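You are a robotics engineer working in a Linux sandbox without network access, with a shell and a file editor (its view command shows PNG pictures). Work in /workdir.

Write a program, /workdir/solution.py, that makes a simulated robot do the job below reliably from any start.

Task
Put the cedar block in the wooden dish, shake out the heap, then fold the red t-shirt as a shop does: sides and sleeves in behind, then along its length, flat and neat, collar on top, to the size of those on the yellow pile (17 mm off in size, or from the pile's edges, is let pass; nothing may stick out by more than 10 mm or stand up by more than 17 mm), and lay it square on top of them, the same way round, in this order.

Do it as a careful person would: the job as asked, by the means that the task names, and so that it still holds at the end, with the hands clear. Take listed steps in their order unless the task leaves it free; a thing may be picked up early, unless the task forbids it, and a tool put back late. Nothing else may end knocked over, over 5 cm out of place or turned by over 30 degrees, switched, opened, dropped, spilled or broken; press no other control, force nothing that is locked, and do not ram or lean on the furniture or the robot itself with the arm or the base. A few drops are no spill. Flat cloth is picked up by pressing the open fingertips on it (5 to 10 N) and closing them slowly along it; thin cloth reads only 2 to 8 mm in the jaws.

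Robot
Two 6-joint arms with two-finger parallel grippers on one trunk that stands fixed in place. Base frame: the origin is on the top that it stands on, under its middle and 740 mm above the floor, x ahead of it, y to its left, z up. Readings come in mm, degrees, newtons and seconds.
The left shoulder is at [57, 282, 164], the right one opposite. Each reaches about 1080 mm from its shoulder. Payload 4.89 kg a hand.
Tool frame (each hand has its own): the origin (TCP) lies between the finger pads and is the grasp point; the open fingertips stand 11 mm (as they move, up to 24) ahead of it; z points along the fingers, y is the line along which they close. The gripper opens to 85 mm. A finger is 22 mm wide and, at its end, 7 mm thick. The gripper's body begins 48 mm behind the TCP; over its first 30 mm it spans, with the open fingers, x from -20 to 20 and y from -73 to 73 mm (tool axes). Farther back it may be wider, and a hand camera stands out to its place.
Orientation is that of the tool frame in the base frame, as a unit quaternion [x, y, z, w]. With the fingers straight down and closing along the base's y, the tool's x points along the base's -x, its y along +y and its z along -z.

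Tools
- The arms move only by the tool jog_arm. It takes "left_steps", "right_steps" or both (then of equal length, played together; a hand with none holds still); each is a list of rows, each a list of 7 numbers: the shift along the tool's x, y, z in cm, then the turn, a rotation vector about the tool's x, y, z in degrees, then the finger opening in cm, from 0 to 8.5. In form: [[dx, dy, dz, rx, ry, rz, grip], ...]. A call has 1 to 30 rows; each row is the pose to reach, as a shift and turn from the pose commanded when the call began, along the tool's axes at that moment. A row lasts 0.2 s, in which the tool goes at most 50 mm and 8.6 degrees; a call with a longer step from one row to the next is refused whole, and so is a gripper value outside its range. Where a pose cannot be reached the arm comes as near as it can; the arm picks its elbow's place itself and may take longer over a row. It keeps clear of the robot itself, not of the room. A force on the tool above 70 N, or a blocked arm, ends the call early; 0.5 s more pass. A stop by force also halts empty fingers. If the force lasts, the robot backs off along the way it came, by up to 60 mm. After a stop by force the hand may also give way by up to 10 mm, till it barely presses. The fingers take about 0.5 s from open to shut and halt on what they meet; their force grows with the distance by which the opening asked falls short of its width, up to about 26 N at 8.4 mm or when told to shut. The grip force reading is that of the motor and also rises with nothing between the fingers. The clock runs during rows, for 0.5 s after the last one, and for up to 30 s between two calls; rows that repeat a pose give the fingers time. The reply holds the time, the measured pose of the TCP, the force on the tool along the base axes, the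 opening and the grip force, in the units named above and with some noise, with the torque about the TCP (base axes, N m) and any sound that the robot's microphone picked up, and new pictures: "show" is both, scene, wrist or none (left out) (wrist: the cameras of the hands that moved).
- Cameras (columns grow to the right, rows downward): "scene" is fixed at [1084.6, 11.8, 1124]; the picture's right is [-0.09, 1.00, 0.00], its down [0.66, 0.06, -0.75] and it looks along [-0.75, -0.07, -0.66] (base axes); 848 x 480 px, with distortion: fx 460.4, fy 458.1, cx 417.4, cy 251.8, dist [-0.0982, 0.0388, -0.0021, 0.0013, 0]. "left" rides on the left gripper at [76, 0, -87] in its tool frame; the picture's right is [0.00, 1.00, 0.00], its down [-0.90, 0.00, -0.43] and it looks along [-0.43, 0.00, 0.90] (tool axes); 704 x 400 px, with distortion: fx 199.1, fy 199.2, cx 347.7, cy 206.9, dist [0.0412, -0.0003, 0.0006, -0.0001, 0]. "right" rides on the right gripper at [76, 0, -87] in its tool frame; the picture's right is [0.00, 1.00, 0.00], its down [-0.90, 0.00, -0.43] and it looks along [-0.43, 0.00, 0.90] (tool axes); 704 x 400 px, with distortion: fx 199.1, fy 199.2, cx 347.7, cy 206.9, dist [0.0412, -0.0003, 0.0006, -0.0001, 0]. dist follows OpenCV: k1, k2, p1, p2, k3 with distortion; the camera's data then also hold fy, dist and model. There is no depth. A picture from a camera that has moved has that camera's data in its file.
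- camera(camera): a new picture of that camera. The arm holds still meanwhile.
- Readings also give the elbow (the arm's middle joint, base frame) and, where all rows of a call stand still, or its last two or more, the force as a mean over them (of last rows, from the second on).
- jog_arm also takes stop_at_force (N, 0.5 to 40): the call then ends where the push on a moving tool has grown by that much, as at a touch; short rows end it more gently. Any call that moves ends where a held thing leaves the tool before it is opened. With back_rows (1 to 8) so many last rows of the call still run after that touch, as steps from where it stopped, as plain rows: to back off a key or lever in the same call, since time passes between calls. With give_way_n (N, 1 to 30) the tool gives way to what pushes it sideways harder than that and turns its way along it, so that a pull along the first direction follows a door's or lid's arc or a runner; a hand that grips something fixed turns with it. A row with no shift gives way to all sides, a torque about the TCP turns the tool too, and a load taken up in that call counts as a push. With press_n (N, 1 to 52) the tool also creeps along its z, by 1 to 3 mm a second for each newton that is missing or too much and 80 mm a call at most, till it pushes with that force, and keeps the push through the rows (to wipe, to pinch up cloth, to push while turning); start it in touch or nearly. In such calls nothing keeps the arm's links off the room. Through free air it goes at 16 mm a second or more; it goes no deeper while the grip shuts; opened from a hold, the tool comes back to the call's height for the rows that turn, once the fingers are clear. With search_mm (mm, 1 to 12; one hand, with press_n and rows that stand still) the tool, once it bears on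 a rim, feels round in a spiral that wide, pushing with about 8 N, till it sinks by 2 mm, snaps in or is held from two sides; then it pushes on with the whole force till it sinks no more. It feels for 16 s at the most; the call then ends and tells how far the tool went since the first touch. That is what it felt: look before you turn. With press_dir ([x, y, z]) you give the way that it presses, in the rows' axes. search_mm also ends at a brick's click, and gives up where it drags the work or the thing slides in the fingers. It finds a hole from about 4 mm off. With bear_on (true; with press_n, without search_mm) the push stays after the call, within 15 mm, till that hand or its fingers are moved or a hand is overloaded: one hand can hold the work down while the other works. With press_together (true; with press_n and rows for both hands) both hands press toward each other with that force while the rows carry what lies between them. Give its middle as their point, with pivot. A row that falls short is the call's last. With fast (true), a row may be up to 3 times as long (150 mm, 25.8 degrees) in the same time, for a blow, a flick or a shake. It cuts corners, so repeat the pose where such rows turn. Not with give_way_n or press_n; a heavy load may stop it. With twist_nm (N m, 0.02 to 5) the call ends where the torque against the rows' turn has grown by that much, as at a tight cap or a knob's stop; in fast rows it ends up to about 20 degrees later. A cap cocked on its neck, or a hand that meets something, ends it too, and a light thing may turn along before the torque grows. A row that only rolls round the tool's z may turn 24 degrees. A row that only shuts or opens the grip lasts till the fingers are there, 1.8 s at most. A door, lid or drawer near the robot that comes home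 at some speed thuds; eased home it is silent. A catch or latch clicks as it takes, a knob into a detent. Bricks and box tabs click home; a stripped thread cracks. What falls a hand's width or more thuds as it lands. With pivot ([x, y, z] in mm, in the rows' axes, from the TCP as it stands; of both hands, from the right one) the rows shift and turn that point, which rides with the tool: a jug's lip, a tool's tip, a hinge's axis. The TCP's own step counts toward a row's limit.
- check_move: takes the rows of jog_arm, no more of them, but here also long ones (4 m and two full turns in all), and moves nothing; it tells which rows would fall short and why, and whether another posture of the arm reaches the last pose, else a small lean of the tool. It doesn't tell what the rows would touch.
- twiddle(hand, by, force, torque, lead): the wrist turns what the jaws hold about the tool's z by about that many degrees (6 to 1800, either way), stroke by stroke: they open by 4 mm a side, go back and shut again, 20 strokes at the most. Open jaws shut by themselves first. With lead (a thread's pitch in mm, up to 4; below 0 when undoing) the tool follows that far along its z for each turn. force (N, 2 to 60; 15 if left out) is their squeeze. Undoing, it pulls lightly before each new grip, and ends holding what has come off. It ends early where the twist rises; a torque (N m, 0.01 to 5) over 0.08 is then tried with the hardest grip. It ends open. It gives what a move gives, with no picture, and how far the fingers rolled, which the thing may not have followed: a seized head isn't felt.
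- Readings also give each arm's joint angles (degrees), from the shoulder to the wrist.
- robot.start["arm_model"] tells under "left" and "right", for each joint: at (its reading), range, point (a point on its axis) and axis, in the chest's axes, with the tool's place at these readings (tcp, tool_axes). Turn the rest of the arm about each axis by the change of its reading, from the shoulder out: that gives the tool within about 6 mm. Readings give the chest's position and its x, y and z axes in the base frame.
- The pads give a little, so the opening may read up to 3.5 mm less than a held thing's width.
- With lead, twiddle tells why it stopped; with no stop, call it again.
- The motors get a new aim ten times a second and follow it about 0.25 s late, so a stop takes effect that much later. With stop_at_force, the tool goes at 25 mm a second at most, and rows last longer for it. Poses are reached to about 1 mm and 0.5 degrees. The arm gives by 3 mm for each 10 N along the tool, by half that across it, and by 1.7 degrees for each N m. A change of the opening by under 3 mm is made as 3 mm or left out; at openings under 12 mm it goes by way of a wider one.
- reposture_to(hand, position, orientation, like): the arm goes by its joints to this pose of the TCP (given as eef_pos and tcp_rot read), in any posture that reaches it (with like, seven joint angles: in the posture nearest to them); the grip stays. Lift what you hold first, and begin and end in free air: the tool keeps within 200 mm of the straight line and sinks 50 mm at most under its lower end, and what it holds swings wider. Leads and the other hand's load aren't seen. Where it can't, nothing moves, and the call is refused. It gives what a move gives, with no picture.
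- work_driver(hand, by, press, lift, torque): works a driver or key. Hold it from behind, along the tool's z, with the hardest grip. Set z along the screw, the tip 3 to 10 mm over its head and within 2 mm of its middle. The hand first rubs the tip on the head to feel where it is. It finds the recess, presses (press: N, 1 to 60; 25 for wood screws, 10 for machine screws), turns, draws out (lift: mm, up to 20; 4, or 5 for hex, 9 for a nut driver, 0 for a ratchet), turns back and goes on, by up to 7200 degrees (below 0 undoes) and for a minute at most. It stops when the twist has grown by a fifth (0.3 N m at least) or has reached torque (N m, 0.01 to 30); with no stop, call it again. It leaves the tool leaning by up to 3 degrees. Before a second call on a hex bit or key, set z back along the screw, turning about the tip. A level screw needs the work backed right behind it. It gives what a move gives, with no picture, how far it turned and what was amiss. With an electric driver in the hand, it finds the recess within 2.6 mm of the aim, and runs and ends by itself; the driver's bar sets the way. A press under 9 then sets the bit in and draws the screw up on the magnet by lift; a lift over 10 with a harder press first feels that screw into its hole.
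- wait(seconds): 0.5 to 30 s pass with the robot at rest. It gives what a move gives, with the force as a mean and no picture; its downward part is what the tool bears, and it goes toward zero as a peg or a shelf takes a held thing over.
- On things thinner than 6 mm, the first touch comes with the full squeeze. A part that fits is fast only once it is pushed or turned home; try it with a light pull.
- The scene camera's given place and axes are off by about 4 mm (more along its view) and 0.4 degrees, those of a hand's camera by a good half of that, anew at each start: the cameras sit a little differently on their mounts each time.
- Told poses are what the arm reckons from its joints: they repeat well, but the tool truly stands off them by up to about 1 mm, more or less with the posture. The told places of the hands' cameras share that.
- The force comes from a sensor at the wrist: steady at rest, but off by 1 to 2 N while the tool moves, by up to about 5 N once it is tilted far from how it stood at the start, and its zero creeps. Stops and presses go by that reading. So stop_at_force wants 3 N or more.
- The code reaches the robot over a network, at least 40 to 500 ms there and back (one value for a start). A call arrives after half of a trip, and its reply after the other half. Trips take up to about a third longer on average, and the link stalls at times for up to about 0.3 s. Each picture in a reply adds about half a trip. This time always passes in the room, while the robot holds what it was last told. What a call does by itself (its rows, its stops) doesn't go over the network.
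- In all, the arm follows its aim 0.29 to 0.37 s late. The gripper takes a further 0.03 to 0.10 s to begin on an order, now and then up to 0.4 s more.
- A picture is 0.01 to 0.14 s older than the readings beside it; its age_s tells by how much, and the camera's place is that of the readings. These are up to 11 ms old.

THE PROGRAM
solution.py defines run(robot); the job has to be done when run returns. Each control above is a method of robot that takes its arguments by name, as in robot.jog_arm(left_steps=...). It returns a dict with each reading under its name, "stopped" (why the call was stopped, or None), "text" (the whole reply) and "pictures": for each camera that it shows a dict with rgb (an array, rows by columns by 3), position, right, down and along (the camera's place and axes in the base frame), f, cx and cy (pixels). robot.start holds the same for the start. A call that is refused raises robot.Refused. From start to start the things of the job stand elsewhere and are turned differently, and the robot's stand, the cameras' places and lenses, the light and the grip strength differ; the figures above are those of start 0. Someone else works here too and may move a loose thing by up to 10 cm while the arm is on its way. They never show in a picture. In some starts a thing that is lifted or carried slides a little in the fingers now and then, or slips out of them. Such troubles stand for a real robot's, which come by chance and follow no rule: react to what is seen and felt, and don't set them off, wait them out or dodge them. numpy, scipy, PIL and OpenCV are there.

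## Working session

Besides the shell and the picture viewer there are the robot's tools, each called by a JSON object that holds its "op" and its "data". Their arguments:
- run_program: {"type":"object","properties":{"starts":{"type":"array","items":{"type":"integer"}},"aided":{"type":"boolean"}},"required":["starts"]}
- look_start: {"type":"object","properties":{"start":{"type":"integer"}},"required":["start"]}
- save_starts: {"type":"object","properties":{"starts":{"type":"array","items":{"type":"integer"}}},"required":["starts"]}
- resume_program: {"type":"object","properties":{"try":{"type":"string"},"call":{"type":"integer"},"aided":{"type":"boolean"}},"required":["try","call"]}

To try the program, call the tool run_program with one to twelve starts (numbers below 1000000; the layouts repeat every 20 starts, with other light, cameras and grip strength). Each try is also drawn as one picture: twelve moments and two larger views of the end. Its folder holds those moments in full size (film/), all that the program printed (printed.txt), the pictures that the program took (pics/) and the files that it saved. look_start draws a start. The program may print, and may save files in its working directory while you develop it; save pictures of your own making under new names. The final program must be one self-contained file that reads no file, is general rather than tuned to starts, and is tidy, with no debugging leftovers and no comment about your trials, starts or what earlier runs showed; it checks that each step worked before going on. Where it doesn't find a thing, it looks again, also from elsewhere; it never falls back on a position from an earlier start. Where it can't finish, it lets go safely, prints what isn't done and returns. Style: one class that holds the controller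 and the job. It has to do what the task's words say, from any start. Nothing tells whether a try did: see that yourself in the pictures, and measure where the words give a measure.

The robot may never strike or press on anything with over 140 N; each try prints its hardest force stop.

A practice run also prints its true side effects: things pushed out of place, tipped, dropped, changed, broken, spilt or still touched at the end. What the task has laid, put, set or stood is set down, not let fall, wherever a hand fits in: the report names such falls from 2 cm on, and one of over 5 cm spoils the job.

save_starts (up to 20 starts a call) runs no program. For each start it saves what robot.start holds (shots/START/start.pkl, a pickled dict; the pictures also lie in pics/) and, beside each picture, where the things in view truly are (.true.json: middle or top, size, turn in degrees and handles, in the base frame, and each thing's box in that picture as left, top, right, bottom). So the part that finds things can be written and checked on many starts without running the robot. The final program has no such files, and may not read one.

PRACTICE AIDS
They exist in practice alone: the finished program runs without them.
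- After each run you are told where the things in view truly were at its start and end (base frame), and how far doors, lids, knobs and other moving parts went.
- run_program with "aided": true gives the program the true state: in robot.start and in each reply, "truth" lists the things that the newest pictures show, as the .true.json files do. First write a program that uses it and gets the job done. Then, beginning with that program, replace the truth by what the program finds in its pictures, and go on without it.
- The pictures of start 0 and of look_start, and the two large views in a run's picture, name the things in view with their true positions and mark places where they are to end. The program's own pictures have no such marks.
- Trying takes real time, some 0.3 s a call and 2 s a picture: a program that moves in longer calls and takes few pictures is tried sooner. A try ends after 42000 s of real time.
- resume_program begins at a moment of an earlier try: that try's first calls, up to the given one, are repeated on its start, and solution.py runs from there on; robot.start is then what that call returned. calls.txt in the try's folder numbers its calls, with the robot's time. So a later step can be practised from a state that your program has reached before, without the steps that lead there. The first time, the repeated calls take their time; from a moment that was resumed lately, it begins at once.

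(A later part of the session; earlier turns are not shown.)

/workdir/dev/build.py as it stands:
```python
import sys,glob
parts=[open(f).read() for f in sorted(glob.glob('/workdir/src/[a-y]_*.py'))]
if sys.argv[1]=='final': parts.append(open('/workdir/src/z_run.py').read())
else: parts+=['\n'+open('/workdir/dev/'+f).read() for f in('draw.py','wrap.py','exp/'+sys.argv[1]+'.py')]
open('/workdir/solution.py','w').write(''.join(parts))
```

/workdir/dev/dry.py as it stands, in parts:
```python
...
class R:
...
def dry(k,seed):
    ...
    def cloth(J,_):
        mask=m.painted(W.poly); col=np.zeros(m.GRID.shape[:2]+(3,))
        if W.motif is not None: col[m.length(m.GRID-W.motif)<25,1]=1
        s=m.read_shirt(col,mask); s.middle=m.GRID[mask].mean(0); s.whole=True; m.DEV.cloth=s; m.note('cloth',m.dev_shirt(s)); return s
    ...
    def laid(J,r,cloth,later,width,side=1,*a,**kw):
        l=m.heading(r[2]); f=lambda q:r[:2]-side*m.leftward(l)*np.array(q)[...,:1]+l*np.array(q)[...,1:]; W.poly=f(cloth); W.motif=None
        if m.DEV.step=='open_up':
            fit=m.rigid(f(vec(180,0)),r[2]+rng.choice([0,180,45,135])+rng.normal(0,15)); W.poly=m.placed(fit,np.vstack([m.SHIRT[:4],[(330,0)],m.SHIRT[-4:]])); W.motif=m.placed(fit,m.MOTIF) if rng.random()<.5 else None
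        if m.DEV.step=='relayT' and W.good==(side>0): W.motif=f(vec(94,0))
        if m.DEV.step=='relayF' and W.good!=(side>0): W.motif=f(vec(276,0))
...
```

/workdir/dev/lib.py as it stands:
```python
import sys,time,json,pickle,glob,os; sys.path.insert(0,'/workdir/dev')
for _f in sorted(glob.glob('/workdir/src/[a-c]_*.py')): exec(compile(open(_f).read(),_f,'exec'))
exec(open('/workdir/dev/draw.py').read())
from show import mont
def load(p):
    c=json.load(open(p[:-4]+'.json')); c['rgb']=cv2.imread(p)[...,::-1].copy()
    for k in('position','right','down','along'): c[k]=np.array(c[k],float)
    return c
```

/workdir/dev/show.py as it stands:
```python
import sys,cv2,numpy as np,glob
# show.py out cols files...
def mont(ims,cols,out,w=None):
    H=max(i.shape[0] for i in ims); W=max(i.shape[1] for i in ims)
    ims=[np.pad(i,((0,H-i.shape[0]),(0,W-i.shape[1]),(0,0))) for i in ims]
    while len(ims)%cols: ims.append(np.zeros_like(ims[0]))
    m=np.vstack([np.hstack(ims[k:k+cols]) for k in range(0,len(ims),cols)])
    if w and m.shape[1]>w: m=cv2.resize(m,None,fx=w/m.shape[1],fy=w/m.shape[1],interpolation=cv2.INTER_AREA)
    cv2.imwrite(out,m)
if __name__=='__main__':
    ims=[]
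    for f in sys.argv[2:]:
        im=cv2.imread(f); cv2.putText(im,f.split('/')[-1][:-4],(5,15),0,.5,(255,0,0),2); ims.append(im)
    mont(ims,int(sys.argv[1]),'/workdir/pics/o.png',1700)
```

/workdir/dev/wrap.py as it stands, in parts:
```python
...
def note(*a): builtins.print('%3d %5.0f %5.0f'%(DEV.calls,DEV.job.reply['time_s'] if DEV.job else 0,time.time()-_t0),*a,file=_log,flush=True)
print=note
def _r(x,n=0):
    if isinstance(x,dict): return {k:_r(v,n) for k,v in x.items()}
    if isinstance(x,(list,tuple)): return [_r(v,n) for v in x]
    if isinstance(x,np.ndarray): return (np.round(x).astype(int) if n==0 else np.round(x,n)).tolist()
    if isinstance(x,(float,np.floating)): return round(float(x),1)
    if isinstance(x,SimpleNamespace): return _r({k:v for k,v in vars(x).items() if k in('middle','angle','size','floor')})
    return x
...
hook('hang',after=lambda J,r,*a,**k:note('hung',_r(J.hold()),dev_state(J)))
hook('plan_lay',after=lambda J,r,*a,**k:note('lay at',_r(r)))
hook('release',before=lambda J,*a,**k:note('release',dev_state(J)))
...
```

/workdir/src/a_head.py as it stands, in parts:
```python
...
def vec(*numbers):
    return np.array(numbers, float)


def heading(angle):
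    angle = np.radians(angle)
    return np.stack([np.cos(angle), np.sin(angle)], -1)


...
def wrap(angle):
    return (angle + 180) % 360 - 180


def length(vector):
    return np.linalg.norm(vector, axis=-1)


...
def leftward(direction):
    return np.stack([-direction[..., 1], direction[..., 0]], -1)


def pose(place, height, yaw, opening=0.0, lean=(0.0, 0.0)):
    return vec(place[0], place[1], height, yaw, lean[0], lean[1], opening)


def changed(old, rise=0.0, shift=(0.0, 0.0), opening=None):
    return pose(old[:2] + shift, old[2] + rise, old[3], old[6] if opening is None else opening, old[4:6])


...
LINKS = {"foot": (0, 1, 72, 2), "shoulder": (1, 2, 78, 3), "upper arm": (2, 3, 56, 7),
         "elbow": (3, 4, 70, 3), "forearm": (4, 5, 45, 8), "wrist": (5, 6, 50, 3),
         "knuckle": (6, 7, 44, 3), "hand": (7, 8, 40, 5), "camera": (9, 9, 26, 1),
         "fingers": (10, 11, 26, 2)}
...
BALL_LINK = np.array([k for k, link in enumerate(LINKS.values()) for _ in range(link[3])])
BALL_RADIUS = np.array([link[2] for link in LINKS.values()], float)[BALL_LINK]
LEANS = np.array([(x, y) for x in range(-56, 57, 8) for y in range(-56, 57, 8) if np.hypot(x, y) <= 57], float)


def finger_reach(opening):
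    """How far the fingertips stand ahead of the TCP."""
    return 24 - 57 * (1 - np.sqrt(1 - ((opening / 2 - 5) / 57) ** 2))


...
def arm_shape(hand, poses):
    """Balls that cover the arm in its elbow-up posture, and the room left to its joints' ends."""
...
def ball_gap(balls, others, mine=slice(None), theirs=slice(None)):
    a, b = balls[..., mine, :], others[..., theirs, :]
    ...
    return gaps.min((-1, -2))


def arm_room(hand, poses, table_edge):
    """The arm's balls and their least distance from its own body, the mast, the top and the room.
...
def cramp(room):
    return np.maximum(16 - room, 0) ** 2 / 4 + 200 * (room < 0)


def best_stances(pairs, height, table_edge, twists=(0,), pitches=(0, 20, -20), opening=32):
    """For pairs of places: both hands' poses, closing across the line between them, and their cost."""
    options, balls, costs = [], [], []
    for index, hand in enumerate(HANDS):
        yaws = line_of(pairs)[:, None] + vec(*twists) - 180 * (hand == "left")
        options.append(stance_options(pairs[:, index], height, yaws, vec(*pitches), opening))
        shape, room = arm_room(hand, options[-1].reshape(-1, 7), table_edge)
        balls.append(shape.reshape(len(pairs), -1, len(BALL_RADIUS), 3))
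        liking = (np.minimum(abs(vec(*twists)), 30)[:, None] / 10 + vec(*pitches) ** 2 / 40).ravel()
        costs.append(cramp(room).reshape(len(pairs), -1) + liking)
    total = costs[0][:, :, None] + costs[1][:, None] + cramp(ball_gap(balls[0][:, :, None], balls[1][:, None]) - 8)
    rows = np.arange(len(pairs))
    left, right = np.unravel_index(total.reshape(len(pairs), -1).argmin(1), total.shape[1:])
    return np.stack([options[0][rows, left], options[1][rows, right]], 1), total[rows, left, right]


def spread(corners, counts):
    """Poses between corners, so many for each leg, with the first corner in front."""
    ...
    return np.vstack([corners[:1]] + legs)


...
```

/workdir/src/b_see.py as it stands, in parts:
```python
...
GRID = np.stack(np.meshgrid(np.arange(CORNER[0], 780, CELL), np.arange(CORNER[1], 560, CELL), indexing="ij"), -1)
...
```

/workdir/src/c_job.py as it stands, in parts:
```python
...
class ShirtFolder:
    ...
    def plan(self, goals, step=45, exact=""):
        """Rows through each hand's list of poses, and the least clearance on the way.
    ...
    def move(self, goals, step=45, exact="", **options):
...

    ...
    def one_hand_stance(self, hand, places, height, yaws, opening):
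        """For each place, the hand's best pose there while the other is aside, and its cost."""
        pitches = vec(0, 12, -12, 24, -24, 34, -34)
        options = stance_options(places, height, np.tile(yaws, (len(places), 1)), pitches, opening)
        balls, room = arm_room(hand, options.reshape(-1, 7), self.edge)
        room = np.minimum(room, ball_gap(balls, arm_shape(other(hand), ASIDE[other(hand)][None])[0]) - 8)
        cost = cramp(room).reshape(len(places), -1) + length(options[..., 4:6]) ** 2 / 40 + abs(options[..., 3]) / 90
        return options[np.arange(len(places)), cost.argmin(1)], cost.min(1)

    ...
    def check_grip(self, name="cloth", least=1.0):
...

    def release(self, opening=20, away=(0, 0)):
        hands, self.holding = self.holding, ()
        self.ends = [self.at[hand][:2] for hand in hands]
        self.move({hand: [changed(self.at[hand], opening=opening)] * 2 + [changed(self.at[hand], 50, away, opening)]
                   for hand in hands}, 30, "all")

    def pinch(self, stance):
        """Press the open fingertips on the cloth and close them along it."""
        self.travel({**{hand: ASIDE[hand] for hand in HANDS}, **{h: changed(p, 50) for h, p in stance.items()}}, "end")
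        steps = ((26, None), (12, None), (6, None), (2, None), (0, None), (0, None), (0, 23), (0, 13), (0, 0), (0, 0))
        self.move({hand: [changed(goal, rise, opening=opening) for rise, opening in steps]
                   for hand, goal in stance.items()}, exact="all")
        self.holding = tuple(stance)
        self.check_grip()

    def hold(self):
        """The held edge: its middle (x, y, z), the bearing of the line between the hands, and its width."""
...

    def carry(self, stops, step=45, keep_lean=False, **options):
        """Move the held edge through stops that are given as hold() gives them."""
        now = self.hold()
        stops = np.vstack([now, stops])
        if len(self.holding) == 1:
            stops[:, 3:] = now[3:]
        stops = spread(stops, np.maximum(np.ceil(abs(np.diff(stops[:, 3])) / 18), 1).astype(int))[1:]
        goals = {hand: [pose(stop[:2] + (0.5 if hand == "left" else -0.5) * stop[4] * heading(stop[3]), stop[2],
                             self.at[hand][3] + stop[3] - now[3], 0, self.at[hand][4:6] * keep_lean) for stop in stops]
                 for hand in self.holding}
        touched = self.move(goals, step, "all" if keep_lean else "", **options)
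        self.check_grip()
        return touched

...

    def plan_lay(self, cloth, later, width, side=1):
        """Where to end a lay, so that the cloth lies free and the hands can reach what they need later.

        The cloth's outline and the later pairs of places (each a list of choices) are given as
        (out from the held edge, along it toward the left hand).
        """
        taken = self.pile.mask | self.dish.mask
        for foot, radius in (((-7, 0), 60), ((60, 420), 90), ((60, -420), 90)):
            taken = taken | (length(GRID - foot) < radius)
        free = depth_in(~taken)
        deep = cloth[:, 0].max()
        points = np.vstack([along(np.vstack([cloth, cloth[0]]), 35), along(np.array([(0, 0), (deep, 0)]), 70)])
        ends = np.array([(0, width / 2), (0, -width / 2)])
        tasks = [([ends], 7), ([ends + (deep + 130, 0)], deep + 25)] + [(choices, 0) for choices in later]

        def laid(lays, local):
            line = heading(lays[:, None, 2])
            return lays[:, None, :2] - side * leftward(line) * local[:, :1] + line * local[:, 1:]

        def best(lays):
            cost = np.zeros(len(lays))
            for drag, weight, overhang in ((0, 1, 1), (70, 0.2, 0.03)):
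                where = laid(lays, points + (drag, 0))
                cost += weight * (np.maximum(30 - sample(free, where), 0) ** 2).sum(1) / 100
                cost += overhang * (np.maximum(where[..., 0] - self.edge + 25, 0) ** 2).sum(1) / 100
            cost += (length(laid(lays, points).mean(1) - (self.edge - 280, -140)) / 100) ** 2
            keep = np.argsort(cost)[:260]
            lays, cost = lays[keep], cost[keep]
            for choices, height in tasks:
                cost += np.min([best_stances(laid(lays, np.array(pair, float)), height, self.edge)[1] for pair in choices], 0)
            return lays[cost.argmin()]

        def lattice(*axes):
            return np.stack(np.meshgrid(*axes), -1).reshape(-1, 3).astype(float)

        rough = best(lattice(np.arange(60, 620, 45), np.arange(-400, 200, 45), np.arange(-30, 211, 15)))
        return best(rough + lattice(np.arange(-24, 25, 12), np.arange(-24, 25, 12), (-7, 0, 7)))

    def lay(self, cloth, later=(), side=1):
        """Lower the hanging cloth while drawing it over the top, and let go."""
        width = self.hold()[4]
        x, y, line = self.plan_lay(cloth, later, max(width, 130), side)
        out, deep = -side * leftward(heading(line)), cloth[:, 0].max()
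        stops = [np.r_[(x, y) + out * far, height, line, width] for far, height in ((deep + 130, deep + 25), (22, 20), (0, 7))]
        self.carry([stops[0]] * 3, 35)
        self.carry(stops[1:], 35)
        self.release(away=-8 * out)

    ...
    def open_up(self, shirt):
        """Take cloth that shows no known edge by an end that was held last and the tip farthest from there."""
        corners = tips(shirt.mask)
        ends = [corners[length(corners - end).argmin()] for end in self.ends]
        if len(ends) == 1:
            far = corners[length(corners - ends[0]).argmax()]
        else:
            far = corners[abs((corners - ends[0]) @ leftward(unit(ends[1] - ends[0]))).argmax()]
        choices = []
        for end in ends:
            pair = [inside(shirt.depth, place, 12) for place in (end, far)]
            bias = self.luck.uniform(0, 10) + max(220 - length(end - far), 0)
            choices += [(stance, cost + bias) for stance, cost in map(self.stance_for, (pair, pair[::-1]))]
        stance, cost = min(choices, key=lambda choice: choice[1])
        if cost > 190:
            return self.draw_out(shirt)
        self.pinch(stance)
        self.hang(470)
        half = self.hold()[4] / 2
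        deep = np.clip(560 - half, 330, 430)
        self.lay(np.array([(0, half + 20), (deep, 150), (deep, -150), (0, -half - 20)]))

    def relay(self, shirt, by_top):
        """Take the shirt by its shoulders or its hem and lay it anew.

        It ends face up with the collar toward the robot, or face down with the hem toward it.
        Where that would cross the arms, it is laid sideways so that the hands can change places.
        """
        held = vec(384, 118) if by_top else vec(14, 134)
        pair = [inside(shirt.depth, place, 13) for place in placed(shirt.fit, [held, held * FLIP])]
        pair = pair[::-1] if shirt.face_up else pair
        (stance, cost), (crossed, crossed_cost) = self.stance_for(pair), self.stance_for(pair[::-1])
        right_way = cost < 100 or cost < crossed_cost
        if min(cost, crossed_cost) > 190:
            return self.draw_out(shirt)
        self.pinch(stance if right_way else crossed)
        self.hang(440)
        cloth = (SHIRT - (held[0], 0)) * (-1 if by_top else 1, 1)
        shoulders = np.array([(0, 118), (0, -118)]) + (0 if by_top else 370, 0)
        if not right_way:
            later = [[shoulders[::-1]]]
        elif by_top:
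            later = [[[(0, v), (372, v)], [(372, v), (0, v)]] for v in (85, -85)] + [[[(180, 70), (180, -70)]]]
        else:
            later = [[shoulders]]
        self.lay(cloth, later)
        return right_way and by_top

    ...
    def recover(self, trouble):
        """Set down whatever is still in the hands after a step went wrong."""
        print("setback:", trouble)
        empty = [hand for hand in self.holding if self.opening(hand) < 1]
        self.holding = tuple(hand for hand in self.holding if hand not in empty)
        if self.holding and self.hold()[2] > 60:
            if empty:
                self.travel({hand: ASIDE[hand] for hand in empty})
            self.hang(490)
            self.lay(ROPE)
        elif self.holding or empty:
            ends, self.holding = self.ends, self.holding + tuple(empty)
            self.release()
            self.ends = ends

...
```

```bash
cd /workdir; cat > /tmp/t5.py <<'EOF'
exec(open('/workdir/dev/lib.py').read())
import re,collections
C=collections.Counter(); ex={}
for f in glob.glob('/workdir/runs/013*/cm.pkl'):
    for p,t in pickle.load(open(f,'rb')):
        for w in re.findall(r'\(([^)]*)\)',t): k=re.sub(r'[0-9.]+','N',w); C[k]+=1; ex[k]=t
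for k,n in C.most_common(14): print(n,k)
print(ex[C.most_common(1)[0][0]][:700])
def terms(hand,P,edge):
    balls,room=arm_shape(hand,P); x,y,z=np.moveaxis(balls,-1,0); behind=min(edge-625,0); names=list(LINKS); o={'joint':room[0]}
    mv=BALL_LINK>=2
    for n,d in dict(wall=np.hypot(np.maximum(x-behind+65,0),np.maximum(477-y,0)),pillar=np.hypot(np.maximum(x-behind-70,0),np.maximum(y+532,0)),mast=np.hypot(x+7+.165*z,y)-24,head=length(balls-vec(15,-35,125))-45).items():
        g=(d-BALL_RADIUS)[0]+999*~mv; o[n+':'+names[BALL_LINK[g.argmin()]]]=g.min()
    o['self']=ball_gap(balls,balls,BALL_LINK>=6,BALL_LINK<=2)[0]-10
    return {k:round(float(v)) for k,v in o.items() if v<25}
for h,p,e in (('right',[122,-167,9,83,16,16,20],624),('right',[122,-167,9,83,0,0,20],624),('left',[154,87,7,-97,0,0,0],624),('left',[119,-8,7,-60,0,0,0],624),('left',[196,140,50,0,0,0,44],624),('right',[30,90,0,0,0,0,44],470),('right',[30,90,0,90,0,0,44],470),('left',[30,90,0,-90,0,0,44],470)):
    print(h,p,terms(h,np.array([p],float),e))
EOF
python3 /tmp/t5.py; cut -c1-250 /tmp/dry6/log.txt | head -22
```

```text
195 row N: the arm would meet the other arm; short by N mm and N degrees; another posture of the arm reaches the last pose
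25 row N: the arm would meet the other arm; short by N mm and N degrees; no clear posture reaches the last pose from here; it does with the tool turned by [-N, -N, N] degrees about the base axes
22 row N: joint N at its end (N is at the shoulder
10 row N: the arm would meet the robot's body; short by N mm and N degrees; another posture of the arm reaches the last pose
10 row N: the arm would meet the other arm; short by N mm and N degrees; no clear posture reaches the last pose from here; it does with the tool turned by [-N, N, N] degrees about the base axes
5 row N: the arm would meet the other arm; short by N mm and N degrees; no clear posture reaches the last pose from here
4 row N: the arm would meet the other arm; short by N mm and N degrees; no clear posture reaches the last pose from here; it does with the tool turned by [N, -N, N] degrees about the base axes
1 row N: the arm would meet the robot's body; short by N mm and N degrees; no clear posture reaches the last pose from here; it does with the tool turned by [N, N, -N] degrees about the base axes
1 row N: the arm would meet the other arm; short by N mm and N degrees; no clear posture reaches the last pose from here; it does with the tool turned by [N, N, N] degrees about the base axes
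left hand would fall short: row 24, 25 (row 24: the arm would meet the other arm; short by 6.0 mm and 0.0 degrees; no clear posture reaches the last pose from here)
right hand would fall short: row 25 (row 25: the arm would meet the other arm; short by 7.0 mm and 0.0 degrees; another posture of the arm reaches the last pose)
right [122, -167, 9, 83, 16, 16, 20] {'pillar:elbow': 25}
right [122, -167, 9, 83, 0, 0, 20] {'joint': 5, 'pillar:elbow': -57}
left [154, 87, 7, -97, 0, 0, 0] {}
left [119, -8, 7, -60, 0, 0, 0] {'head:fingers': 13}
left [196, 140, 50, 0, 0, 0, 44] {'wall:elbow': -31}
right [30, 90, 0, 0, 0, 0, 44] {'mast:wrist': -14}
right [30, 90, 0, 90, 0, 0, 44] {'mast:wrist': -14, 'head:camera': -17}
left [30, 90, 0, -90, 0, 0, 44] {}
  5     3     0 edge 470
  5     3     0 == move_block
 16    21     0 release l[520, 570, 280, 0, 0, 0] o=85.0 F[0, 0, 0] r[325, -501, 4, 11, 0, 0] o=35.0 F[0, 0, 0]
 22    27     0 cloth top0.00 hem0.47 ov0.16 w31 dn
 22    27     0 == open_up
 25    40     0 pinched l[-14, 252, 4, -110, -8, -23] o=3.0 F[0, 0, 0] r[12, 104, 4, 130, 15, -18] o=3.0 F[0, 0, 0]
 28    50     0 hung [360, -130, 470, 90, 169] l[360, -45, 470, -120, 0, 0] o=3.0 F[0, 0, 0] r[360, -215, 470, 120, 7, 0] o=3.0 F[0, 0, 0]
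 28    50     1 lay at [60, -265, 180]
 29    56     1   room -24.2 {'left': [[-25, 268, 433, -30, -8, 0, 0], [-25, -265, 10, -30, -26, 14, 0]], 'right': [[145, 268, 433, 210, 0, -8, 0], [145, -265, 15, 210, 0, 56, 0]]}
 29    56     1 == recover
 29    56     1 setback: the arms have no room for a move
 32    66     1 hung [360, -130, 490, 90, 189] l[360, -36, 490, -120, 0, 0] o=3.0 F[0, 0, 0] r[360, -224, 490, 120, 0, 0] o=3.0 F[0, 0, 0]
 32    66     1 lay at [36, -40, 82]
 34    74     1 release l[49, 54, 7, -128, 0, 6] o=3.0 F[0, 0, 0] r[23, -134, 9, 112, 22, 8] o=3.0 F[0, 0, 0]
 37    81     1 cloth top0.44 hem0.43 ov0.68 w42 dn
 37    81     1 == open_up
 37    81     1 == draw_out
 37    81     1   room -19.4 {'left': [[520, 439, 280, 0, 0, 0, 85], [520, 570, 280, 0, 0, 0, 85]], 'right': [[255, -127, 427, 0, 16, 8, 44], [222, -174, 50, 0, 0, 0, 44]]}
 37    81     1 == recover
 37    81     1 setback: the arms have no room for a move
 39    82     1 cloth top0.44 hem0.43 ov0.68 w42 dn
 39    82     1 == open_up
```

```bash
cd /workdir; python3 - <<'EOF'
s=open('src/a_head.py').read()
s=s.replace('''    return np.maximum(16 - room, 0) ** 2 / 4 + 200 * (room < 0)''','''    return np.maximum(22 - room, 0) ** 2 / 8 + 1000 * (room < 4)''')
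s=s.replace('''    return np.maximum(22 - room, 0) ** 2 / 8''','''    return np.maximum(22 - room, 0) ** 2 / 8''')
s=s.replace('''        shape, room = arm_room(hand, options[-1].reshape(-1, 7), table_edge)''','''        shape, room = arm_room(hand, options[-1].reshape(-1, 7) + HALF_WAY_DOWN, table_edge)''')
s=s.replace('''def finger_reach''','''HOVER = 22
HALF_WAY_DOWN = vec(0, 0, HOVER / 2, 0, 0, 0, 0)


def finger_reach''').replace('''57], float)


HOVER''','''57], float)
HOVER''')
open('src/a_head.py','w').write(s)
s=open('src/c_job.py').read()
s=s.replace('''        self.ends = [self.at[hand][:2] for hand in hands]
''','').replace('''                   for hand in hands}, 30, "all")''','''                   for hand in hands}, 30)''')
s=s.replace('''        self.release(away=-8 * out)''','''        self.ends = [self.at[hand][:2] for hand in self.holding]
        self.release(away=-8 * out)''')
s=s.replace('''            ends, self.holding = self.ends, self.holding + tuple(empty)
            self.release()
            self.ends = ends''','''            self.holding += tuple(empty)
            self.release()''')
s=s.replace('''{h: changed(p, 50) for h, p in stance.items()}''','''{h: changed(p, HOVER) for h, p in stance.items()}''')
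s=s.replace('''steps = ((26, None), (12, None),''','''steps = ((12, None),''')
s=s.replace('''arm_room(hand, options.reshape(-1, 7), self.edge)''','''arm_room(hand, options.reshape(-1, 7) + HALF_WAY_DOWN, self.edge)''')
s=s.replace('''        taken = self.pile.mask | self.dish.mask
        for foot, radius in (((-7, 0), 60),''','''        taken = self.pile.mask | self.dish.mask | (GRID[..., 0] < 10)
        for foot, radius in (((-7, 0), 70),''')
s=s.replace('''tasks = [([ends], 7), ([ends + (deep + 130, 0)], deep + 25)] + [(choices, 0) for choices in later]''','''tasks = [([ends + (share * (deep + 130), 0)], share * deep + 7) for share in (0, 1, 0.5, 0.2)]
        tasks += [(choices, 0) for choices in later]''')
s=s.replace('''            keep = np.argsort(cost)[:260]
            lays, cost = lays[keep], cost[keep]
            for choices, height in tasks:
                cost += np.min([best_stances(laid(lays, np.array(pair, float)), height, self.edge)[1] for pair in choices], 0)
''','''            for count, (choices, height) in enumerate(tasks):
                keep = np.argsort(cost)[:900 // (count + 1)]
                lays, cost = lays[keep], cost[keep]
                pitches = (0, 24, -24) if height < 20 else (0, 22, -22, 44, -44)
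                cost += np.min([best_stances(laid(lays, np.array(pair, float)), height, self.edge, (0,), pitches)[1]
                                for pair in choices], 0)
''')
s=s.replace('cost > 190','cost > 900').replace('crossed_cost) > 190','crossed_cost) > 900').replace('cost < 100 or','cost < 900 or')
open('src/c_job.py','w').write(s)
EOF
python3 dev/build.py unfold; time python3 dev/dry.py 'range(20)' 0
```

```text
0 ok 136 3
    ['move_block', 'draw_out', 'open_up', 'relayF', 'relayT'] ['[183, -298, 120]', '[171, -52, 90]'] []
1 ok 136 3
    ['move_block', 'draw_out', 'open_up', 'relayF', 'relayT'] ['[195, -298, 113]', '[207, -265, 120]'] []
2 FAIL RuntimeError('the arms have no room for a move') 35 0
    ['move_block', 'draw_out', 'recover'] [] ['-73.3', '-54.3', 'no', 'no', 'no', 'no']
3 ok 146 4
    ['move_block', 'draw_out', 'open_up', 'relayF', 'relayT'] ['[183, -298, 120]', '[171, -52, 90]'] ['-1.5']
4 FAIL RuntimeError('the arms have no room for a move') 36 0
    ['move_block', 'draw_out', 'recover'] [] ['-73.3', '-54.3', 'no', 'no', 'no', 'no']
5 ok 142 3
    ['move_block', 'draw_out', 'open_up', 'relayF', 'relayT'] ['[351, -286, 165]', '[162, -52, 90]'] []
6 ok 222 6
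    ['move_block', 'draw_out', 'recover', 'open_up', 'relayF', 'draw_out', 'open_up', 'relayF', 'relayT'] ['[60, -64, 75]', '[81, -73, 75]'] ['-48.9', '-4.9', '-1.4']
7 FAIL RuntimeError('the arms have no room for a move') 35 0
    ['move_block', 'draw_out', 'recover'] [] ['-73.3', '-54.3', 'no', 'no', 'no', 'no']
8 ok 132 3
    ['move_block', 'draw_out', 'open_up', 'relayF', 'relayT'] ['[183, -298, 120]', '[207, -265, 120]'] []
9 ok 136 3
    ['move_block', 'draw_out', 'open_up', 'relayF', 'relayT'] ['[183, -298, 120]', '[171, -64, 90]'] []
10 ok 158 4
    ['move_block', 'draw_out', 'recover', 'open_up', 'relayF', 'relayT'] ['[150, -265, 158]', '[81, -40, 98]'] ['-48.9', '-4.9']
11 FAIL RuntimeError('the arms have no room for a move') 36 0
    ['move_block', 'draw_out', 'recover'] [] ['-73.3', '-54.3', 'no', 'no', 'no', 'no']
12 ok 133 3
    ['move_block', 'draw_out', 'open_up', 'relayF', 'relayT'] ['[183, -298, 120]', '[162, -52, 90]'] []
13 FAIL RuntimeError('the arms have no room for a move') 103 2
    ['move_block', 'draw_out', 'open_up', 'relayF', 'recover'] ['[216, -244, 112]', '[138, -232, 157]'] ['-37.5', '-37.1', 'no', 'no', 'no', 'no']
14 ok 150 3
    ['move_block', 'draw_out', 'open_up', 'relayF', 'relayT'] ['[195, -298, 157]', '[117, -64, 90]'] []
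15 ok 214 5
    ['move_block', 'draw_out', 'recover', 'open_up', 'relayF', 'draw_out', 'recover', 'open_up', 'relayF', 'relayT'] ['[183, -310, 150]', '[117, -64, 90]'] ['-49.4', '-76.7', '-2.6']
16 ok 134 3
    ['move_block', 'draw_out', 'open_up', 'relayF', 'relayT'] ['[183, -298, 120]', '[171, -52, 90]'] []
17 FAIL RuntimeError('the arms have no room for a move') 37 0
    ['move_block', 'draw_out', 'recover'] [] ['-73.3', '-54.3', 'no', 'no', 'no', 'no']
18 ok 135 3
    ['move_block', 'draw_out', 'open_up', 'relayF', 'relayT'] ['[183, -298, 120]', '[171, -52, 90]'] []
19 ok 133 3
    ['move_block', 'draw_out', 'recover', 'open_up', 'relayF', 'relayT'] ['[150, -40, 105]', '[195, -265, 113]'] ['-78.5']
real	0m48.451s
user	0m43.076s
sys	0m5.568s
```

```bash
cd /workdir; for k in 2 6 13 15 19; do echo $k; grep -B1 ' room -[0-9][0-9]' /tmp/dry$k/log.txt | cut -c1-230; done; cat > /tmp/t6.py <<'EOF'
exec(open('/workdir/dev/lib.py').read())
# least lean needed, per place
for hand,yaw in (('left',-90),('right',90)):
  for z in (10,200,470):
    print(hand,z,'y=',*['%4d'%y for y in range(-400,301,70)])
    for x in range(80,640,90):
        o=[]
        for y in range(-400,301,70):
            P=np.array([pose((x,y),z,yaw,0,l) for l in LEANS]); r=arm_room(hand,P,625)[1]; ok=r>10
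            o.append('%4d'%length(LEANS[ok]).min() if ok.any() else '   -')
        print('   x=%3d    '%x,*o)
EOF
python3 /tmp/t6.py
```

```text
2
 24    30     0 pinched l[216, 40, 0, 0, 0, 0] o=3.0 F[0, 0, 0] r[480, -520, 280, 0, 0, 0] o=85.0 F[0, 0, 0]
 25    34     0   room -73.3 {'left': [[514, -130, 490, 0, -8, 6, 0], [514, -130, 490, 0, -8, 6, 0]]}
--
 25    34     0 setback: the arms have no room for a move
 26    35     0   room -54.3 {'left': [[514, -130, 490, 0, -8, 10, 0], [514, -130, 490, 0, -8, 10, 0]]}
6
 24    33     0 pinched l[12, 104, 0, 30, 0, 0] o=3.0 F[0, 0, 0] r[480, -520, 280, 0, 0, 0] o=85.0 F[0, 0, 0]
 25    37     0   room -48.9 {'left': [[360, -130, 490, 30, 0, 0, 0], [360, -130, 490, 30, 0, 0, 0]]}
13
 47    92     2 lay at [138, -232, 157]
 48    97     2   room -37.5 {'left': [[216, 318, 434, -23, 4, 1, 0], [6, -176, 8, -23, 16, 14, 0]], 'right': [[480, 206, 434, 157, -8, -8, 0], [270, -288, 7, 157, 8, -2, 0]]}
--
 48    97     2 setback: the arms have no room for a move
 50   103     2   room -37.1 {'left': [[514, 22, 490, -90, 0, 0, 0], [514, 22, 490, -90, 0, 0, 0]], 'right': [[514, -282, 490, 90, 0, 0, 0], [514, -282, 490, 90, 0, 0, 0]]}
15
 24    31     0 pinched l[44, 140, 2, -30, 10, -6] o=3.0 F[0, 0, 0] r[480, -520, 280, 0, 0, 0] o=85.0 F[0, 0, 0]
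 25    35     0   room -49.4 {'left': [[410, -130, 490, -30, -6, 0, 0], [410, -130, 490, -30, -6, 0, 0]]}
--
 46    94     2 pinched l[540, -118, 0, 0, 0, 0] o=3.0 F[0, 0, 0] r[480, -520, 280, 0, 0, 0] o=85.0 F[0, 0, 0]
 47    97     2   room -76.7 {'left': [[410, -130, 490, 0, 0, 0, 0], [410, -130, 490, 0, 0, 0, 0]]}
19
 24    30     0 pinched l[88, 102, 0, 0, 0, 0] o=3.0 F[0, 0, 0] r[480, -520, 280, 0, 0, 0] o=85.0 F[0, 0, 0]
 25    34     0   room -78.5 {'left': [[460, -130, 490, 0, -6, 0, 0], [460, -130, 490, 0, -6, 0, 0]]}
left 10 y= -400 -330 -260 -190 -120  -50   20   90  160  230  300
   x= 80       11    0    0    0    8   33    8    8   22   32   43
   x=170        0    0    0    0    0    0    0    0   11   25   33
   x=260        0    0    0    0    0    0    0    0    0   11   17
   x=350        0    0    0    0    0    0    0    0    0    0    0
   x=440        0    0    0    0    0    0    0    0    0    0    0
   x=530       11    0    0    0    0    0    0    0    0    0    0
   x=620       22   11    0    0    0    0    0    0    0    0    0
left 200 y= -400 -330 -260 -190 -120  -50   20   90  160  230  300
   x= 80        0    0    0    0    0    8   16   32   43   56    -
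   x=170        0    0    0    0    0    0   11   25   32   17    8
   x=260        0    0    0    0    0    0    0   11   25   16    8
   x=350        8    0    0    0    0    0    0    0   11   22    8
   x=440       11    0    0    0    0    0    0    0    0    8    8
   x=530       17    8    0    0    0    0    0    0    0    0    0
   x=620       28   17    8    0    0    0    0    0    0    0    0
left 470 y= -400 -330 -260 -190 -120  -50   20   90  160  230  300
   x= 80       24   16    8    0    0    0   16   25   40   28   24
   x=170       24   16    8    0    0    0    8   22   32   17    8
   x=260       28   17    8    0    0    0    0   11   22   17    8
   x=350       32   22   11    0    0    0    0    0   11   17    8
   x=440       40   28   17   11    0    0    0    0    0    0    8
   x=530       46   33   25   17   11    0    0    0    0    0    0
   x=620       56   45   33   28   17   11    8    0    0    0    0
right 10 y= -400 -330 -260 -190 -120  -50   20   90  160  230  300
   x= 80        -   46   40   25   17   33   11    0    0    0    0
   x=170       35   25   24   17    8    0    0    0    0    0    0
   x=260       16   11    8    0    0    0    0    0    0    0    0
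   x=350        0    0    0    0    0    0    0    0    0    0    0
   x=440        0    0    0    0    0    0    0    0    0    0    0
   x=530        0    0    0    0    0    0    0    0    0    0    0
   x=620        0    0    0    0    0    0    0    0    0    0    8
right 200 y= -400 -330 -260 -190 -120  -50   20   90  160  230  300
   x= 80        -   43   48   48   35   24    8    0    0    0    0
   x=170       17   11   11   25   28   17    8    0    0    0    0
   x=260        0    0    8   16   22    8    0    0    0    0    0
   x=350        0    0    0    8    8    0    0    0    0    0    0
   x=440        0    0    0    0    0    0    0    0    0    0    0
   x=530        0    0    0    0    0    0    0    0    0    0    8
   x=620        0    0    0    0    0    0    0    0    0    8   11
right 470 y= -400 -330 -260 -190 -120  -50   20   90  160  230  300
   x= 80       33   25   25   33   32   16    8    0    0    0    8
   x=170       16    8   11   22   25   16    0    0    0    0   11
   x=260        0    0    0   16   17    8    0    0    0    8   16
   x=350        0    0    0    8    0    0    0    0    0    8   17
   x=440        0    0    0    0    0    0    0    0    8   16   22
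   x=530        0    0    0    0    0    0    0    8   11   22   28
   x=620        0    0    0    0    0    0    8   17   22   28   40
```

```bash
cd /workdir; python3 - <<'EOF'
s=open('src/c_job.py').read()
a=s.index('    def carry(self'); b=s.index('    def plan_lay')
s=s[:a]+'''    def carried(self, stops):
        """The hands' poses that take the held edge through stops, given as hold() gives them."""
        now = self.hold()
        stops = np.vstack([now, stops])
        if len(self.holding) == 1:
            stops[:, 3:] = now[3:]
        stops = spread(stops, np.maximum(np.ceil(abs(np.diff(stops[:, 3])) / 18), 1).astype(int))[1:]
        return {hand: [pose(stop[:2] + (0.5 if hand == "left" else -0.5) * stop[4] * heading(stop[3]), stop[2],
                            self.at[hand][3] + stop[3] - now[3]) for stop in stops] for hand in self.holding}

    def carry(self, stops, step=45, **options):
        self.move(self.carried(stops), step, **options)
        self.check_grip()

    def hang(self, height):
        """Lift the cloth clear over the middle of the top, pull it taut between two hands and shake it."""
        start = self.hold()
        aside = {("left",): -10, ("right",): -130}.get(self.holding, -100)
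        hanging = vec(min(self.edge - 130, 450), aside, height, 90, start[4])
        self.carry([start + (0, 0, 70, 0, 0), (start + hanging) / 2 + (0, 0, 90, 0, 0), hanging])
        if len(self.holding) == 2:
            self.carry([np.r_[hanging[:4], 520]], 16, stop_at_force=4)
            hanging = self.hold() - (0, 0, 0, 0, 12)
        jerks = [(0, 0, 50), (0, 0, -35), (0, 0, -35), (40, 0, 50), (-30, 0, -35), (-30, 0, -35), (30, 0, 40)]
        self.carry([hanging] + [hanging + (*jerk, 0, 0) for jerk in jerks] + [hanging] * 4, 140, fast=True)

'''+s[b:]
s=s.replace('''        """Where to end a lay, so that the cloth lies free and the hands can reach what they need later.
''','''        """Where to end a lay (best first), so that the cloth lies free and can be reached later.
''')
s=s.replace('''            return lays[cost.argmin()]''','''            return lays[np.argsort(cost)]''')
s=s.replace('''        return best(rough + lattice(np.arange(-24, 25, 12), np.arange(-24, 25, 12), (-7, 0, 7)))''','''        fine = best(rough[0] + lattice(np.arange(-24, 25, 12), np.arange(-24, 25, 12), (-7, 0, 7)))
        return np.vstack([fine[:2], rough[:12]])''')
a=s.index('        x, y, line = self.plan_lay'); b=s.index('        self.carry([stops[0]] * 3')
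s=s[:a]+'''        deep = cloth[:, 0].max()
        for x, y, line in self.plan_lay(cloth, later, max(width, 130), side):
            out = -side * leftward(heading(line))
            stops = [np.r_[(x, y) + out * far, height, line, width]
                     for far, height in ((deep + 130, deep + 25), (22, 20), (0, 7))]
            if self.plan(self.carried(stops))[1] > 2:
                break
'''+s[b:]
open('src/c_job.py','w').write(s)
s=open('dev/wrap.py').read()
s=s.replace("note('lay at',_r(r))","note('lay at',_r(r[0]))")
open('dev/wrap.py','w').write(s)
s=open('dev/dry.py').read()
s=s.replace("        l=m.heading(r[2]); f=","        r=r[0]; l=m.heading(r[2]); f=")
open('dev/dry.py','w').write(s)
EOF
python3 dev/build.py unfold; (python3 dev/dry.py 'range(10)' 0 > /tmp/a.txt & python3 dev/dry.py 'range(10,20)' 0 > /tmp/b.txt; wait; cat /tmp/a.txt /tmp/b.txt | paste - - | tr -d "'" | sed 's/move_block, //')
```

```text
0 ok 138 3	    [draw_out, open_up, relayF, relayT] [[183, -298, 120], [171, -52, 90]] []
1 ok 138 3	    [draw_out, open_up, relayF, relayT] [[195, -298, 113], [207, -265, 120]] []
2 ok 139 3	    [draw_out, open_up, relayF, relayT] [[183, -298, 120], [162, -52, 90]] []
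3 ok 145 3	    [draw_out, open_up, relayF, relayT] [[183, -298, 120], [171, -52, 90]] []
4 ok 140 3	    [draw_out, open_up, relayF, relayT] [[351, -286, 165], [207, -265, 120]] []
5 ok 143 3	    [draw_out, open_up, relayF, relayT] [[351, -286, 165], [162, -52, 90]] []
6 ok 216 6	    [draw_out, open_up, relayF, draw_out, open_up, relayF, relayT] [[60, -64, 75], [81, -73, 75]] [-1.4]
7 ok 139 3	    [draw_out, open_up, relayF, relayT] [[183, -298, 120], [207, -265, 120]] []
8 ok 134 3	    [draw_out, open_up, relayF, relayT] [[183, -298, 120], [207, -265, 120]] []
9 ok 137 3	    [draw_out, open_up, relayF, relayT] [[183, -298, 120], [171, -64, 90]] []
10 ok 154 4	    [draw_out, open_up, relayF, relayT] [[150, -265, 158], [81, -40, 98]] []
11 ok 144 3	    [draw_out, open_up, relayF, relayT] [[351, -286, 165], [162, -52, 90]] []
12 ok 135 3	    [draw_out, open_up, relayF, relayT] [[183, -298, 120], [162, -52, 90]] []
13 ok 210 5	    [draw_out, open_up, relayF, recover, open_up, relayF, relayT] [[183, -298, 120], [207, -277, 113]] [-12.7]
14 ok 150 3	    [draw_out, open_up, relayF, relayT] [[195, -298, 157], [117, -64, 90]] []
15 ok 207 5	    [draw_out, open_up, relayF, draw_out, open_up, relayF, relayT] [[183, -310, 150], [117, -64, 90]] [-2.6]
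16 ok 136 3	    [draw_out, open_up, relayF, relayT] [[183, -298, 120], [171, -52, 90]] []
17 ok 142 3	    [draw_out, open_up, relayF, relayT] [[351, -286, 165], [171, -52, 90]] []
18 ok 137 3	    [draw_out, open_up, relayF, relayT] [[183, -298, 120], [171, -52, 90]] []
19 ok 132 3	    [draw_out, open_up, relayF, relayT] [[150, -40, 105], [195, -265, 113]] []
```

```bash
cd /workdir; python3 dev/build.py block
```

```text
(no output)
```

{"op": "run_program", "data": {"starts": [2,4,6,9,10,14,16,19], "aided": true}}

```text
start 2: the program ran to its end; ended at 38 s after 22 calls; force stops 0; side effects: none; picture: runs/014_start2/film.png
truly, at the start (base frame, mm): cedar block middle [471.0, 230.0, 51.0], turned 107.0 degrees; wooden dish top [490.0, -513.0, 5.0], turned 82.0 degrees; red t-shirt middle [179.0, 98.0, 31.0], its own corners (two of the hem, then the upper outer ends) [[247.0, 100.0, 2.0], [188.0, 96.0, 2.0], [145.0, 196.0, 1.0], [234.0, 23.0, 1.0]], the middle of its top edge [79.0, 107.0, 2.0], 20% lying open; folded child t-shirt middle [453.0, 229.0, 31.0], turned 93.0 degrees; folded child t-shirt middle [455.0, 232.0, 10.0], turned 91.0 degrees
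truly, at the end (base frame, mm): cedar block middle [492.0, -512.0, 14.0], turned 172.0 degrees; wooden dish top [490.0, -513.0, 5.0], turned 82.0 degrees; red t-shirt middle [179.0, 98.0, 31.0], its own corners (two of the hem, then the upper outer ends) [[247.0, 100.0, 2.0], [188.0, 96.0, 2.0], [145.0, 196.0, 1.0], [234.0, 23.0, 1.0]], the middle of its top edge [79.0, 107.0, 2.0], 20% lying open; folded child t-shirt middle [453.0, 229.0, 31.0], turned 93.0 degrees; folded child t-shirt middle [455.0, 232.0, 10.0], turned 91.0 degrees
ok 37 45

start 4: the program ran to its end; ended at 34 s after 24 calls; force stops 0; side effects: none; picture: runs/014_start4/film.png
truly, at the start (base frame, mm): cedar block middle [439.0, 212.0, 51.0], turned 103.0 degrees; wooden dish top [491.0, -527.0, 5.0], turned 108.0 degrees; red t-shirt middle [109.0, 134.0, 31.0], its own corners (two of the hem, then the upper outer ends) [[172.0, 157.0, 2.0], [118.0, 135.0, 1.0], [46.0, 217.0, 1.0], [183.0, 80.0, 1.0]], the middle of its top edge [10.0, 112.0, 2.0], 21% lying open; folded child t-shirt middle [421.0, 212.0, 31.0], turned 89.0 degrees; folded child t-shirt middle [424.0, 215.0, 10.0], turned 87.0 degrees
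truly, at the end (base frame, mm): cedar block middle [490.0, -527.0, 14.0], turned -162.0 degrees; wooden dish top [491.0, -527.0, 5.0], turned 108.0 degrees; red t-shirt middle [109.0, 134.0, 31.0], its own corners (two of the hem, then the upper outer ends) [[172.0, 157.0, 2.0], [118.0, 135.0, 1.0], [46.0, 217.0, 1.0], [183.0, 80.0, 1.0]], the middle of its top edge [10.0, 112.0, 2.0], 21% lying open; folded child t-shirt middle [421.0, 212.0, 31.0], turned 89.0 degrees; folded child t-shirt middle [424.0, 215.0, 10.0], turned 87.0 degrees
ok 34 42

start 6: the program ran to its end; ended at 36 s after 24 calls; force stops 0; side effects: none; picture: runs/014_start6/film.png
truly, at the start (base frame, mm): cedar block middle [311.0, 221.0, 51.0], turned 138.0 degrees; wooden dish top [325.0, -501.0, 5.0], turned 101.0 degrees; red t-shirt middle [-25.0, 161.0, 31.0], its own corners (two of the hem, then the upper outer ends) [[41.0, 147.0, 2.0], [-17.0, 156.0, 2.0], [-37.0, 264.0, 1.0], [11.0, 75.0, 1.0]], the middle of its top edge [-121.0, 192.0, 2.0], 20% lying open; folded child t-shirt middle [296.0, 211.0, 31.0], turned 123.0 degrees
truly, at the end (base frame, mm): cedar block middle [322.0, -505.0, 14.0], turned 10.0 degrees; wooden dish top [325.0, -501.0, 5.0], turned 101.0 degrees; red t-shirt middle [-25.0, 161.0, 31.0], its own corners (two of the hem, then the upper outer ends) [[41.0, 147.0, 2.0], [-17.0, 156.0, 2.0], [-37.0, 264.0, 1.0], [11.0, 75.0, 1.0]], the middle of its top edge [-121.0, 192.0, 2.0], 20% lying open; folded child t-shirt middle [296.0, 211.0, 31.0], turned 123.0 degrees; folded child t-shirt middle [297.0, 215.0, 10.0], turned 122.0 degrees
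ok 35 44

start 9: the program ran to its end; ended at 33 s after 24 calls; force stops 0; side effects: none; picture: runs/014_start9/film.png
truly, at the start (base frame, mm): cedar block middle [458.0, 291.0, 51.0], turned 125.0 degrees; wooden dish top [445.0, -482.0, 5.0], turned 108.0 degrees; red t-shirt middle [153.0, 196.0, 30.0], its own corners (two of the hem, then the upper outer ends) [[217.0, 176.0, 2.0], [161.0, 191.0, 1.0], [152.0, 299.0, 1.0], [180.0, 107.0, 1.0]], the middle of its top edge [60.0, 237.0, 2.0], 21% lying open; folded child t-shirt middle [441.0, 285.0, 31.0], turned 111.0 degrees; folded child t-shirt middle [443.0, 289.0, 10.0], turned 110.0 degrees
truly, at the end (base frame, mm): cedar block middle [446.0, -480.0, 14.0], turned -162.0 degrees; wooden dish top [445.0, -482.0, 5.0], turned 108.0 degrees; red t-shirt middle [153.0, 196.0, 30.0], its own corners (two of the hem, then the upper outer ends) [[217.0, 176.0, 2.0], [161.0, 191.0, 1.0], [152.0, 299.0, 1.0], [180.0, 107.0, 1.0]], the middle of its top edge [60.0, 237.0, 2.0], 21% lying open; folded child t-shirt middle [441.0, 285.0, 31.0], turned 111.0 degrees; folded child t-shirt middle [443.0, 289.0, 10.0], turned 110.0 degrees
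ok 33 41

start 10: the program ran to its end; ended at 12 s after 8 calls; force stops 0; side effects: none; picture: runs/014_start10/film.png
truly, at the start (base frame, mm): cedar block middle [319.0, 327.0, 51.0], turned 126.0 degrees; wooden dish top [280.0, -494.0, 5.0], turned 74.0 degrees; red t-shirt middle [6.0, 150.0, 31.0], its own corners (two of the hem, then the upper outer ends) [[73.0, 158.0, 2.0], [15.0, 149.0, 1.0], [-37.0, 244.0, 1.0], [67.0, 80.0, 1.0]], the middle of its top edge [-95.0, 150.0, 2.0], 20% lying open; folded child t-shirt middle [302.0, 320.0, 31.0], turned 111.0 degrees; folded child t-shirt middle [304.0, 324.0, 10.0], turned 110.0 degrees
truly, at the end (base frame, mm): cedar block middle [319.0, 327.0, 51.0], turned 126.0 degrees; wooden dish top [280.0, -494.0, 5.0], turned 74.0 degrees; red t-shirt middle [6.0, 150.0, 31.0], its own corners (two of the hem, then the upper outer ends) [[73.0, 158.0, 2.0], [15.0, 149.0, 1.0], [-37.0, 244.0, 1.0], [67.0, 80.0, 1.0]], the middle of its top edge [-95.0, 150.0, 2.0], 20% lying open; folded child t-shirt middle [302.0, 320.0, 31.0], turned 111.0 degrees; folded child t-shirt middle [304.0, 324.0, 10.0], turned 110.0 degrees
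FAIL RuntimeError('an arm fell short of its pose') 12 15

start 14: the program ran to its end; ended at 32 s after 22 calls; force stops 0; side effects: none; picture: runs/014_start14/film.png
truly, at the start (base frame, mm): cedar block middle [330.0, 275.0, 51.0], turned 95.0 degrees; wooden dish top [363.0, -505.0, 5.0], turned 120.0 degrees; red t-shirt middle [6.0, 198.0, 31.0], its own corners (two of the hem, then the upper outer ends) [[74.0, 194.0, 2.0], [15.0, 195.0, 2.0], [-19.0, 299.0, 1.0], [54.0, 119.0, 1.0]], the middle of its top edge [-93.0, 216.0, 2.0], 21% lying open; folded child t-shirt middle [312.0, 278.0, 31.0], turned 81.0 degrees; folded child t-shirt middle [315.0, 280.0, 10.0], turned 80.0 degrees
truly, at the end (base frame, mm): cedar block middle [363.0, -507.0, 14.0], turned -151.0 degrees; wooden dish top [363.0, -505.0, 5.0], turned 120.0 degrees; red t-shirt middle [6.0, 198.0, 31.0], its own corners (two of the hem, then the upper outer ends) [[74.0, 194.0, 2.0], [15.0, 195.0, 2.0], [-19.0, 299.0, 1.0], [54.0, 119.0, 1.0]], the middle of its top edge [-93.0, 216.0, 2.0], 21% lying open; folded child t-shirt middle [312.0, 278.0, 31.0], turned 81.0 degrees; folded child t-shirt middle [315.0, 280.0, 10.0], turned 80.0 degrees
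ok 32 39

start 16: the program ran to its end; ended at 34 s after 24 calls; force stops 0; side effects: none; picture: runs/014_start16/film.png
truly, at the start (base frame, mm): cedar block middle [436.0, 291.0, 51.0], turned 103.0 degrees; wooden dish top [460.0, -565.0, 5.0], turned 79.0 degrees; red t-shirt middle [154.0, 205.0, 30.0], its own corners (two of the hem, then the upper outer ends) [[222.0, 200.0, 2.0], [163.0, 202.0, 1.0], [130.0, 306.0, 1.0], [200.0, 125.0, 1.0]], the middle of its top edge [54.0, 225.0, 2.0], 21% lying open; folded child t-shirt middle [418.0, 292.0, 31.0], turned 89.0 degrees; folded child t-shirt middle [421.0, 295.0, 10.0], turned 88.0 degrees
truly, at the end (base frame, mm): cedar block middle [454.0, -567.0, 14.0], turned 170.0 degrees; wooden dish top [460.0, -565.0, 5.0], turned 79.0 degrees; red t-shirt middle [154.0, 205.0, 30.0], its own corners (two of the hem, then the upper outer ends) [[222.0, 200.0, 2.0], [163.0, 202.0, 1.0], [130.0, 306.0, 1.0], [200.0, 125.0, 1.0]], the middle of its top edge [54.0, 225.0, 2.0], 21% lying open; folded child t-shirt middle [418.0, 292.0, 31.0], turned 89.0 degrees; folded child t-shirt middle [421.0, 295.0, 10.0], turned 88.0 degrees
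ok 34 40

start 19: the program ran to its end; ended at 51 s after 35 calls; force stops 0; side effects: none; picture: runs/014_start19/film.png
truly, at the start (base frame, mm): cedar block middle [414.0, 117.0, 51.0], turned 111.0 degrees; wooden dish top [433.0, -483.0, 5.0], turned 68.0 degrees; red t-shirt middle [50.0, 160.0, 31.0], its own corners (two of the hem, then the upper outer ends) [[117.0, 165.0, 2.0], [59.0, 158.0, 2.0], [12.0, 256.0, 1.0], [107.0, 88.0, 1.0]], the middle of its top edge [-51.0, 165.0, 2.0], 21% lying open; folded child t-shirt middle [396.0, 114.0, 31.0], turned 97.0 degrees; folded child t-shirt middle [399.0, 118.0, 10.0], turned 95.0 degrees; wooden dish middle [433.0, -483.0, 12.0], turned 68.0 degrees
truly, at the end (base frame, mm): cedar block middle [434.0, -485.0, 14.0], turned 158.0 degrees; wooden dish top [433.0, -483.0, 5.0], turned 68.0 degrees; red t-shirt middle [50.0, 160.0, 31.0], its own corners (two of the hem, then the upper outer ends) [[117.0, 165.0, 2.0], [59.0, 158.0, 2.0], [12.0, 256.0, 1.0], [107.0, 88.0, 1.0]], the middle of its top edge [-51.0, 165.0, 2.0], 21% lying open; folded child t-shirt middle [396.0, 114.0, 31.0], turned 97.0 degrees; folded child t-shirt middle [399.0, 118.0, 10.0], turned 95.0 degrees
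ok 51 61
```

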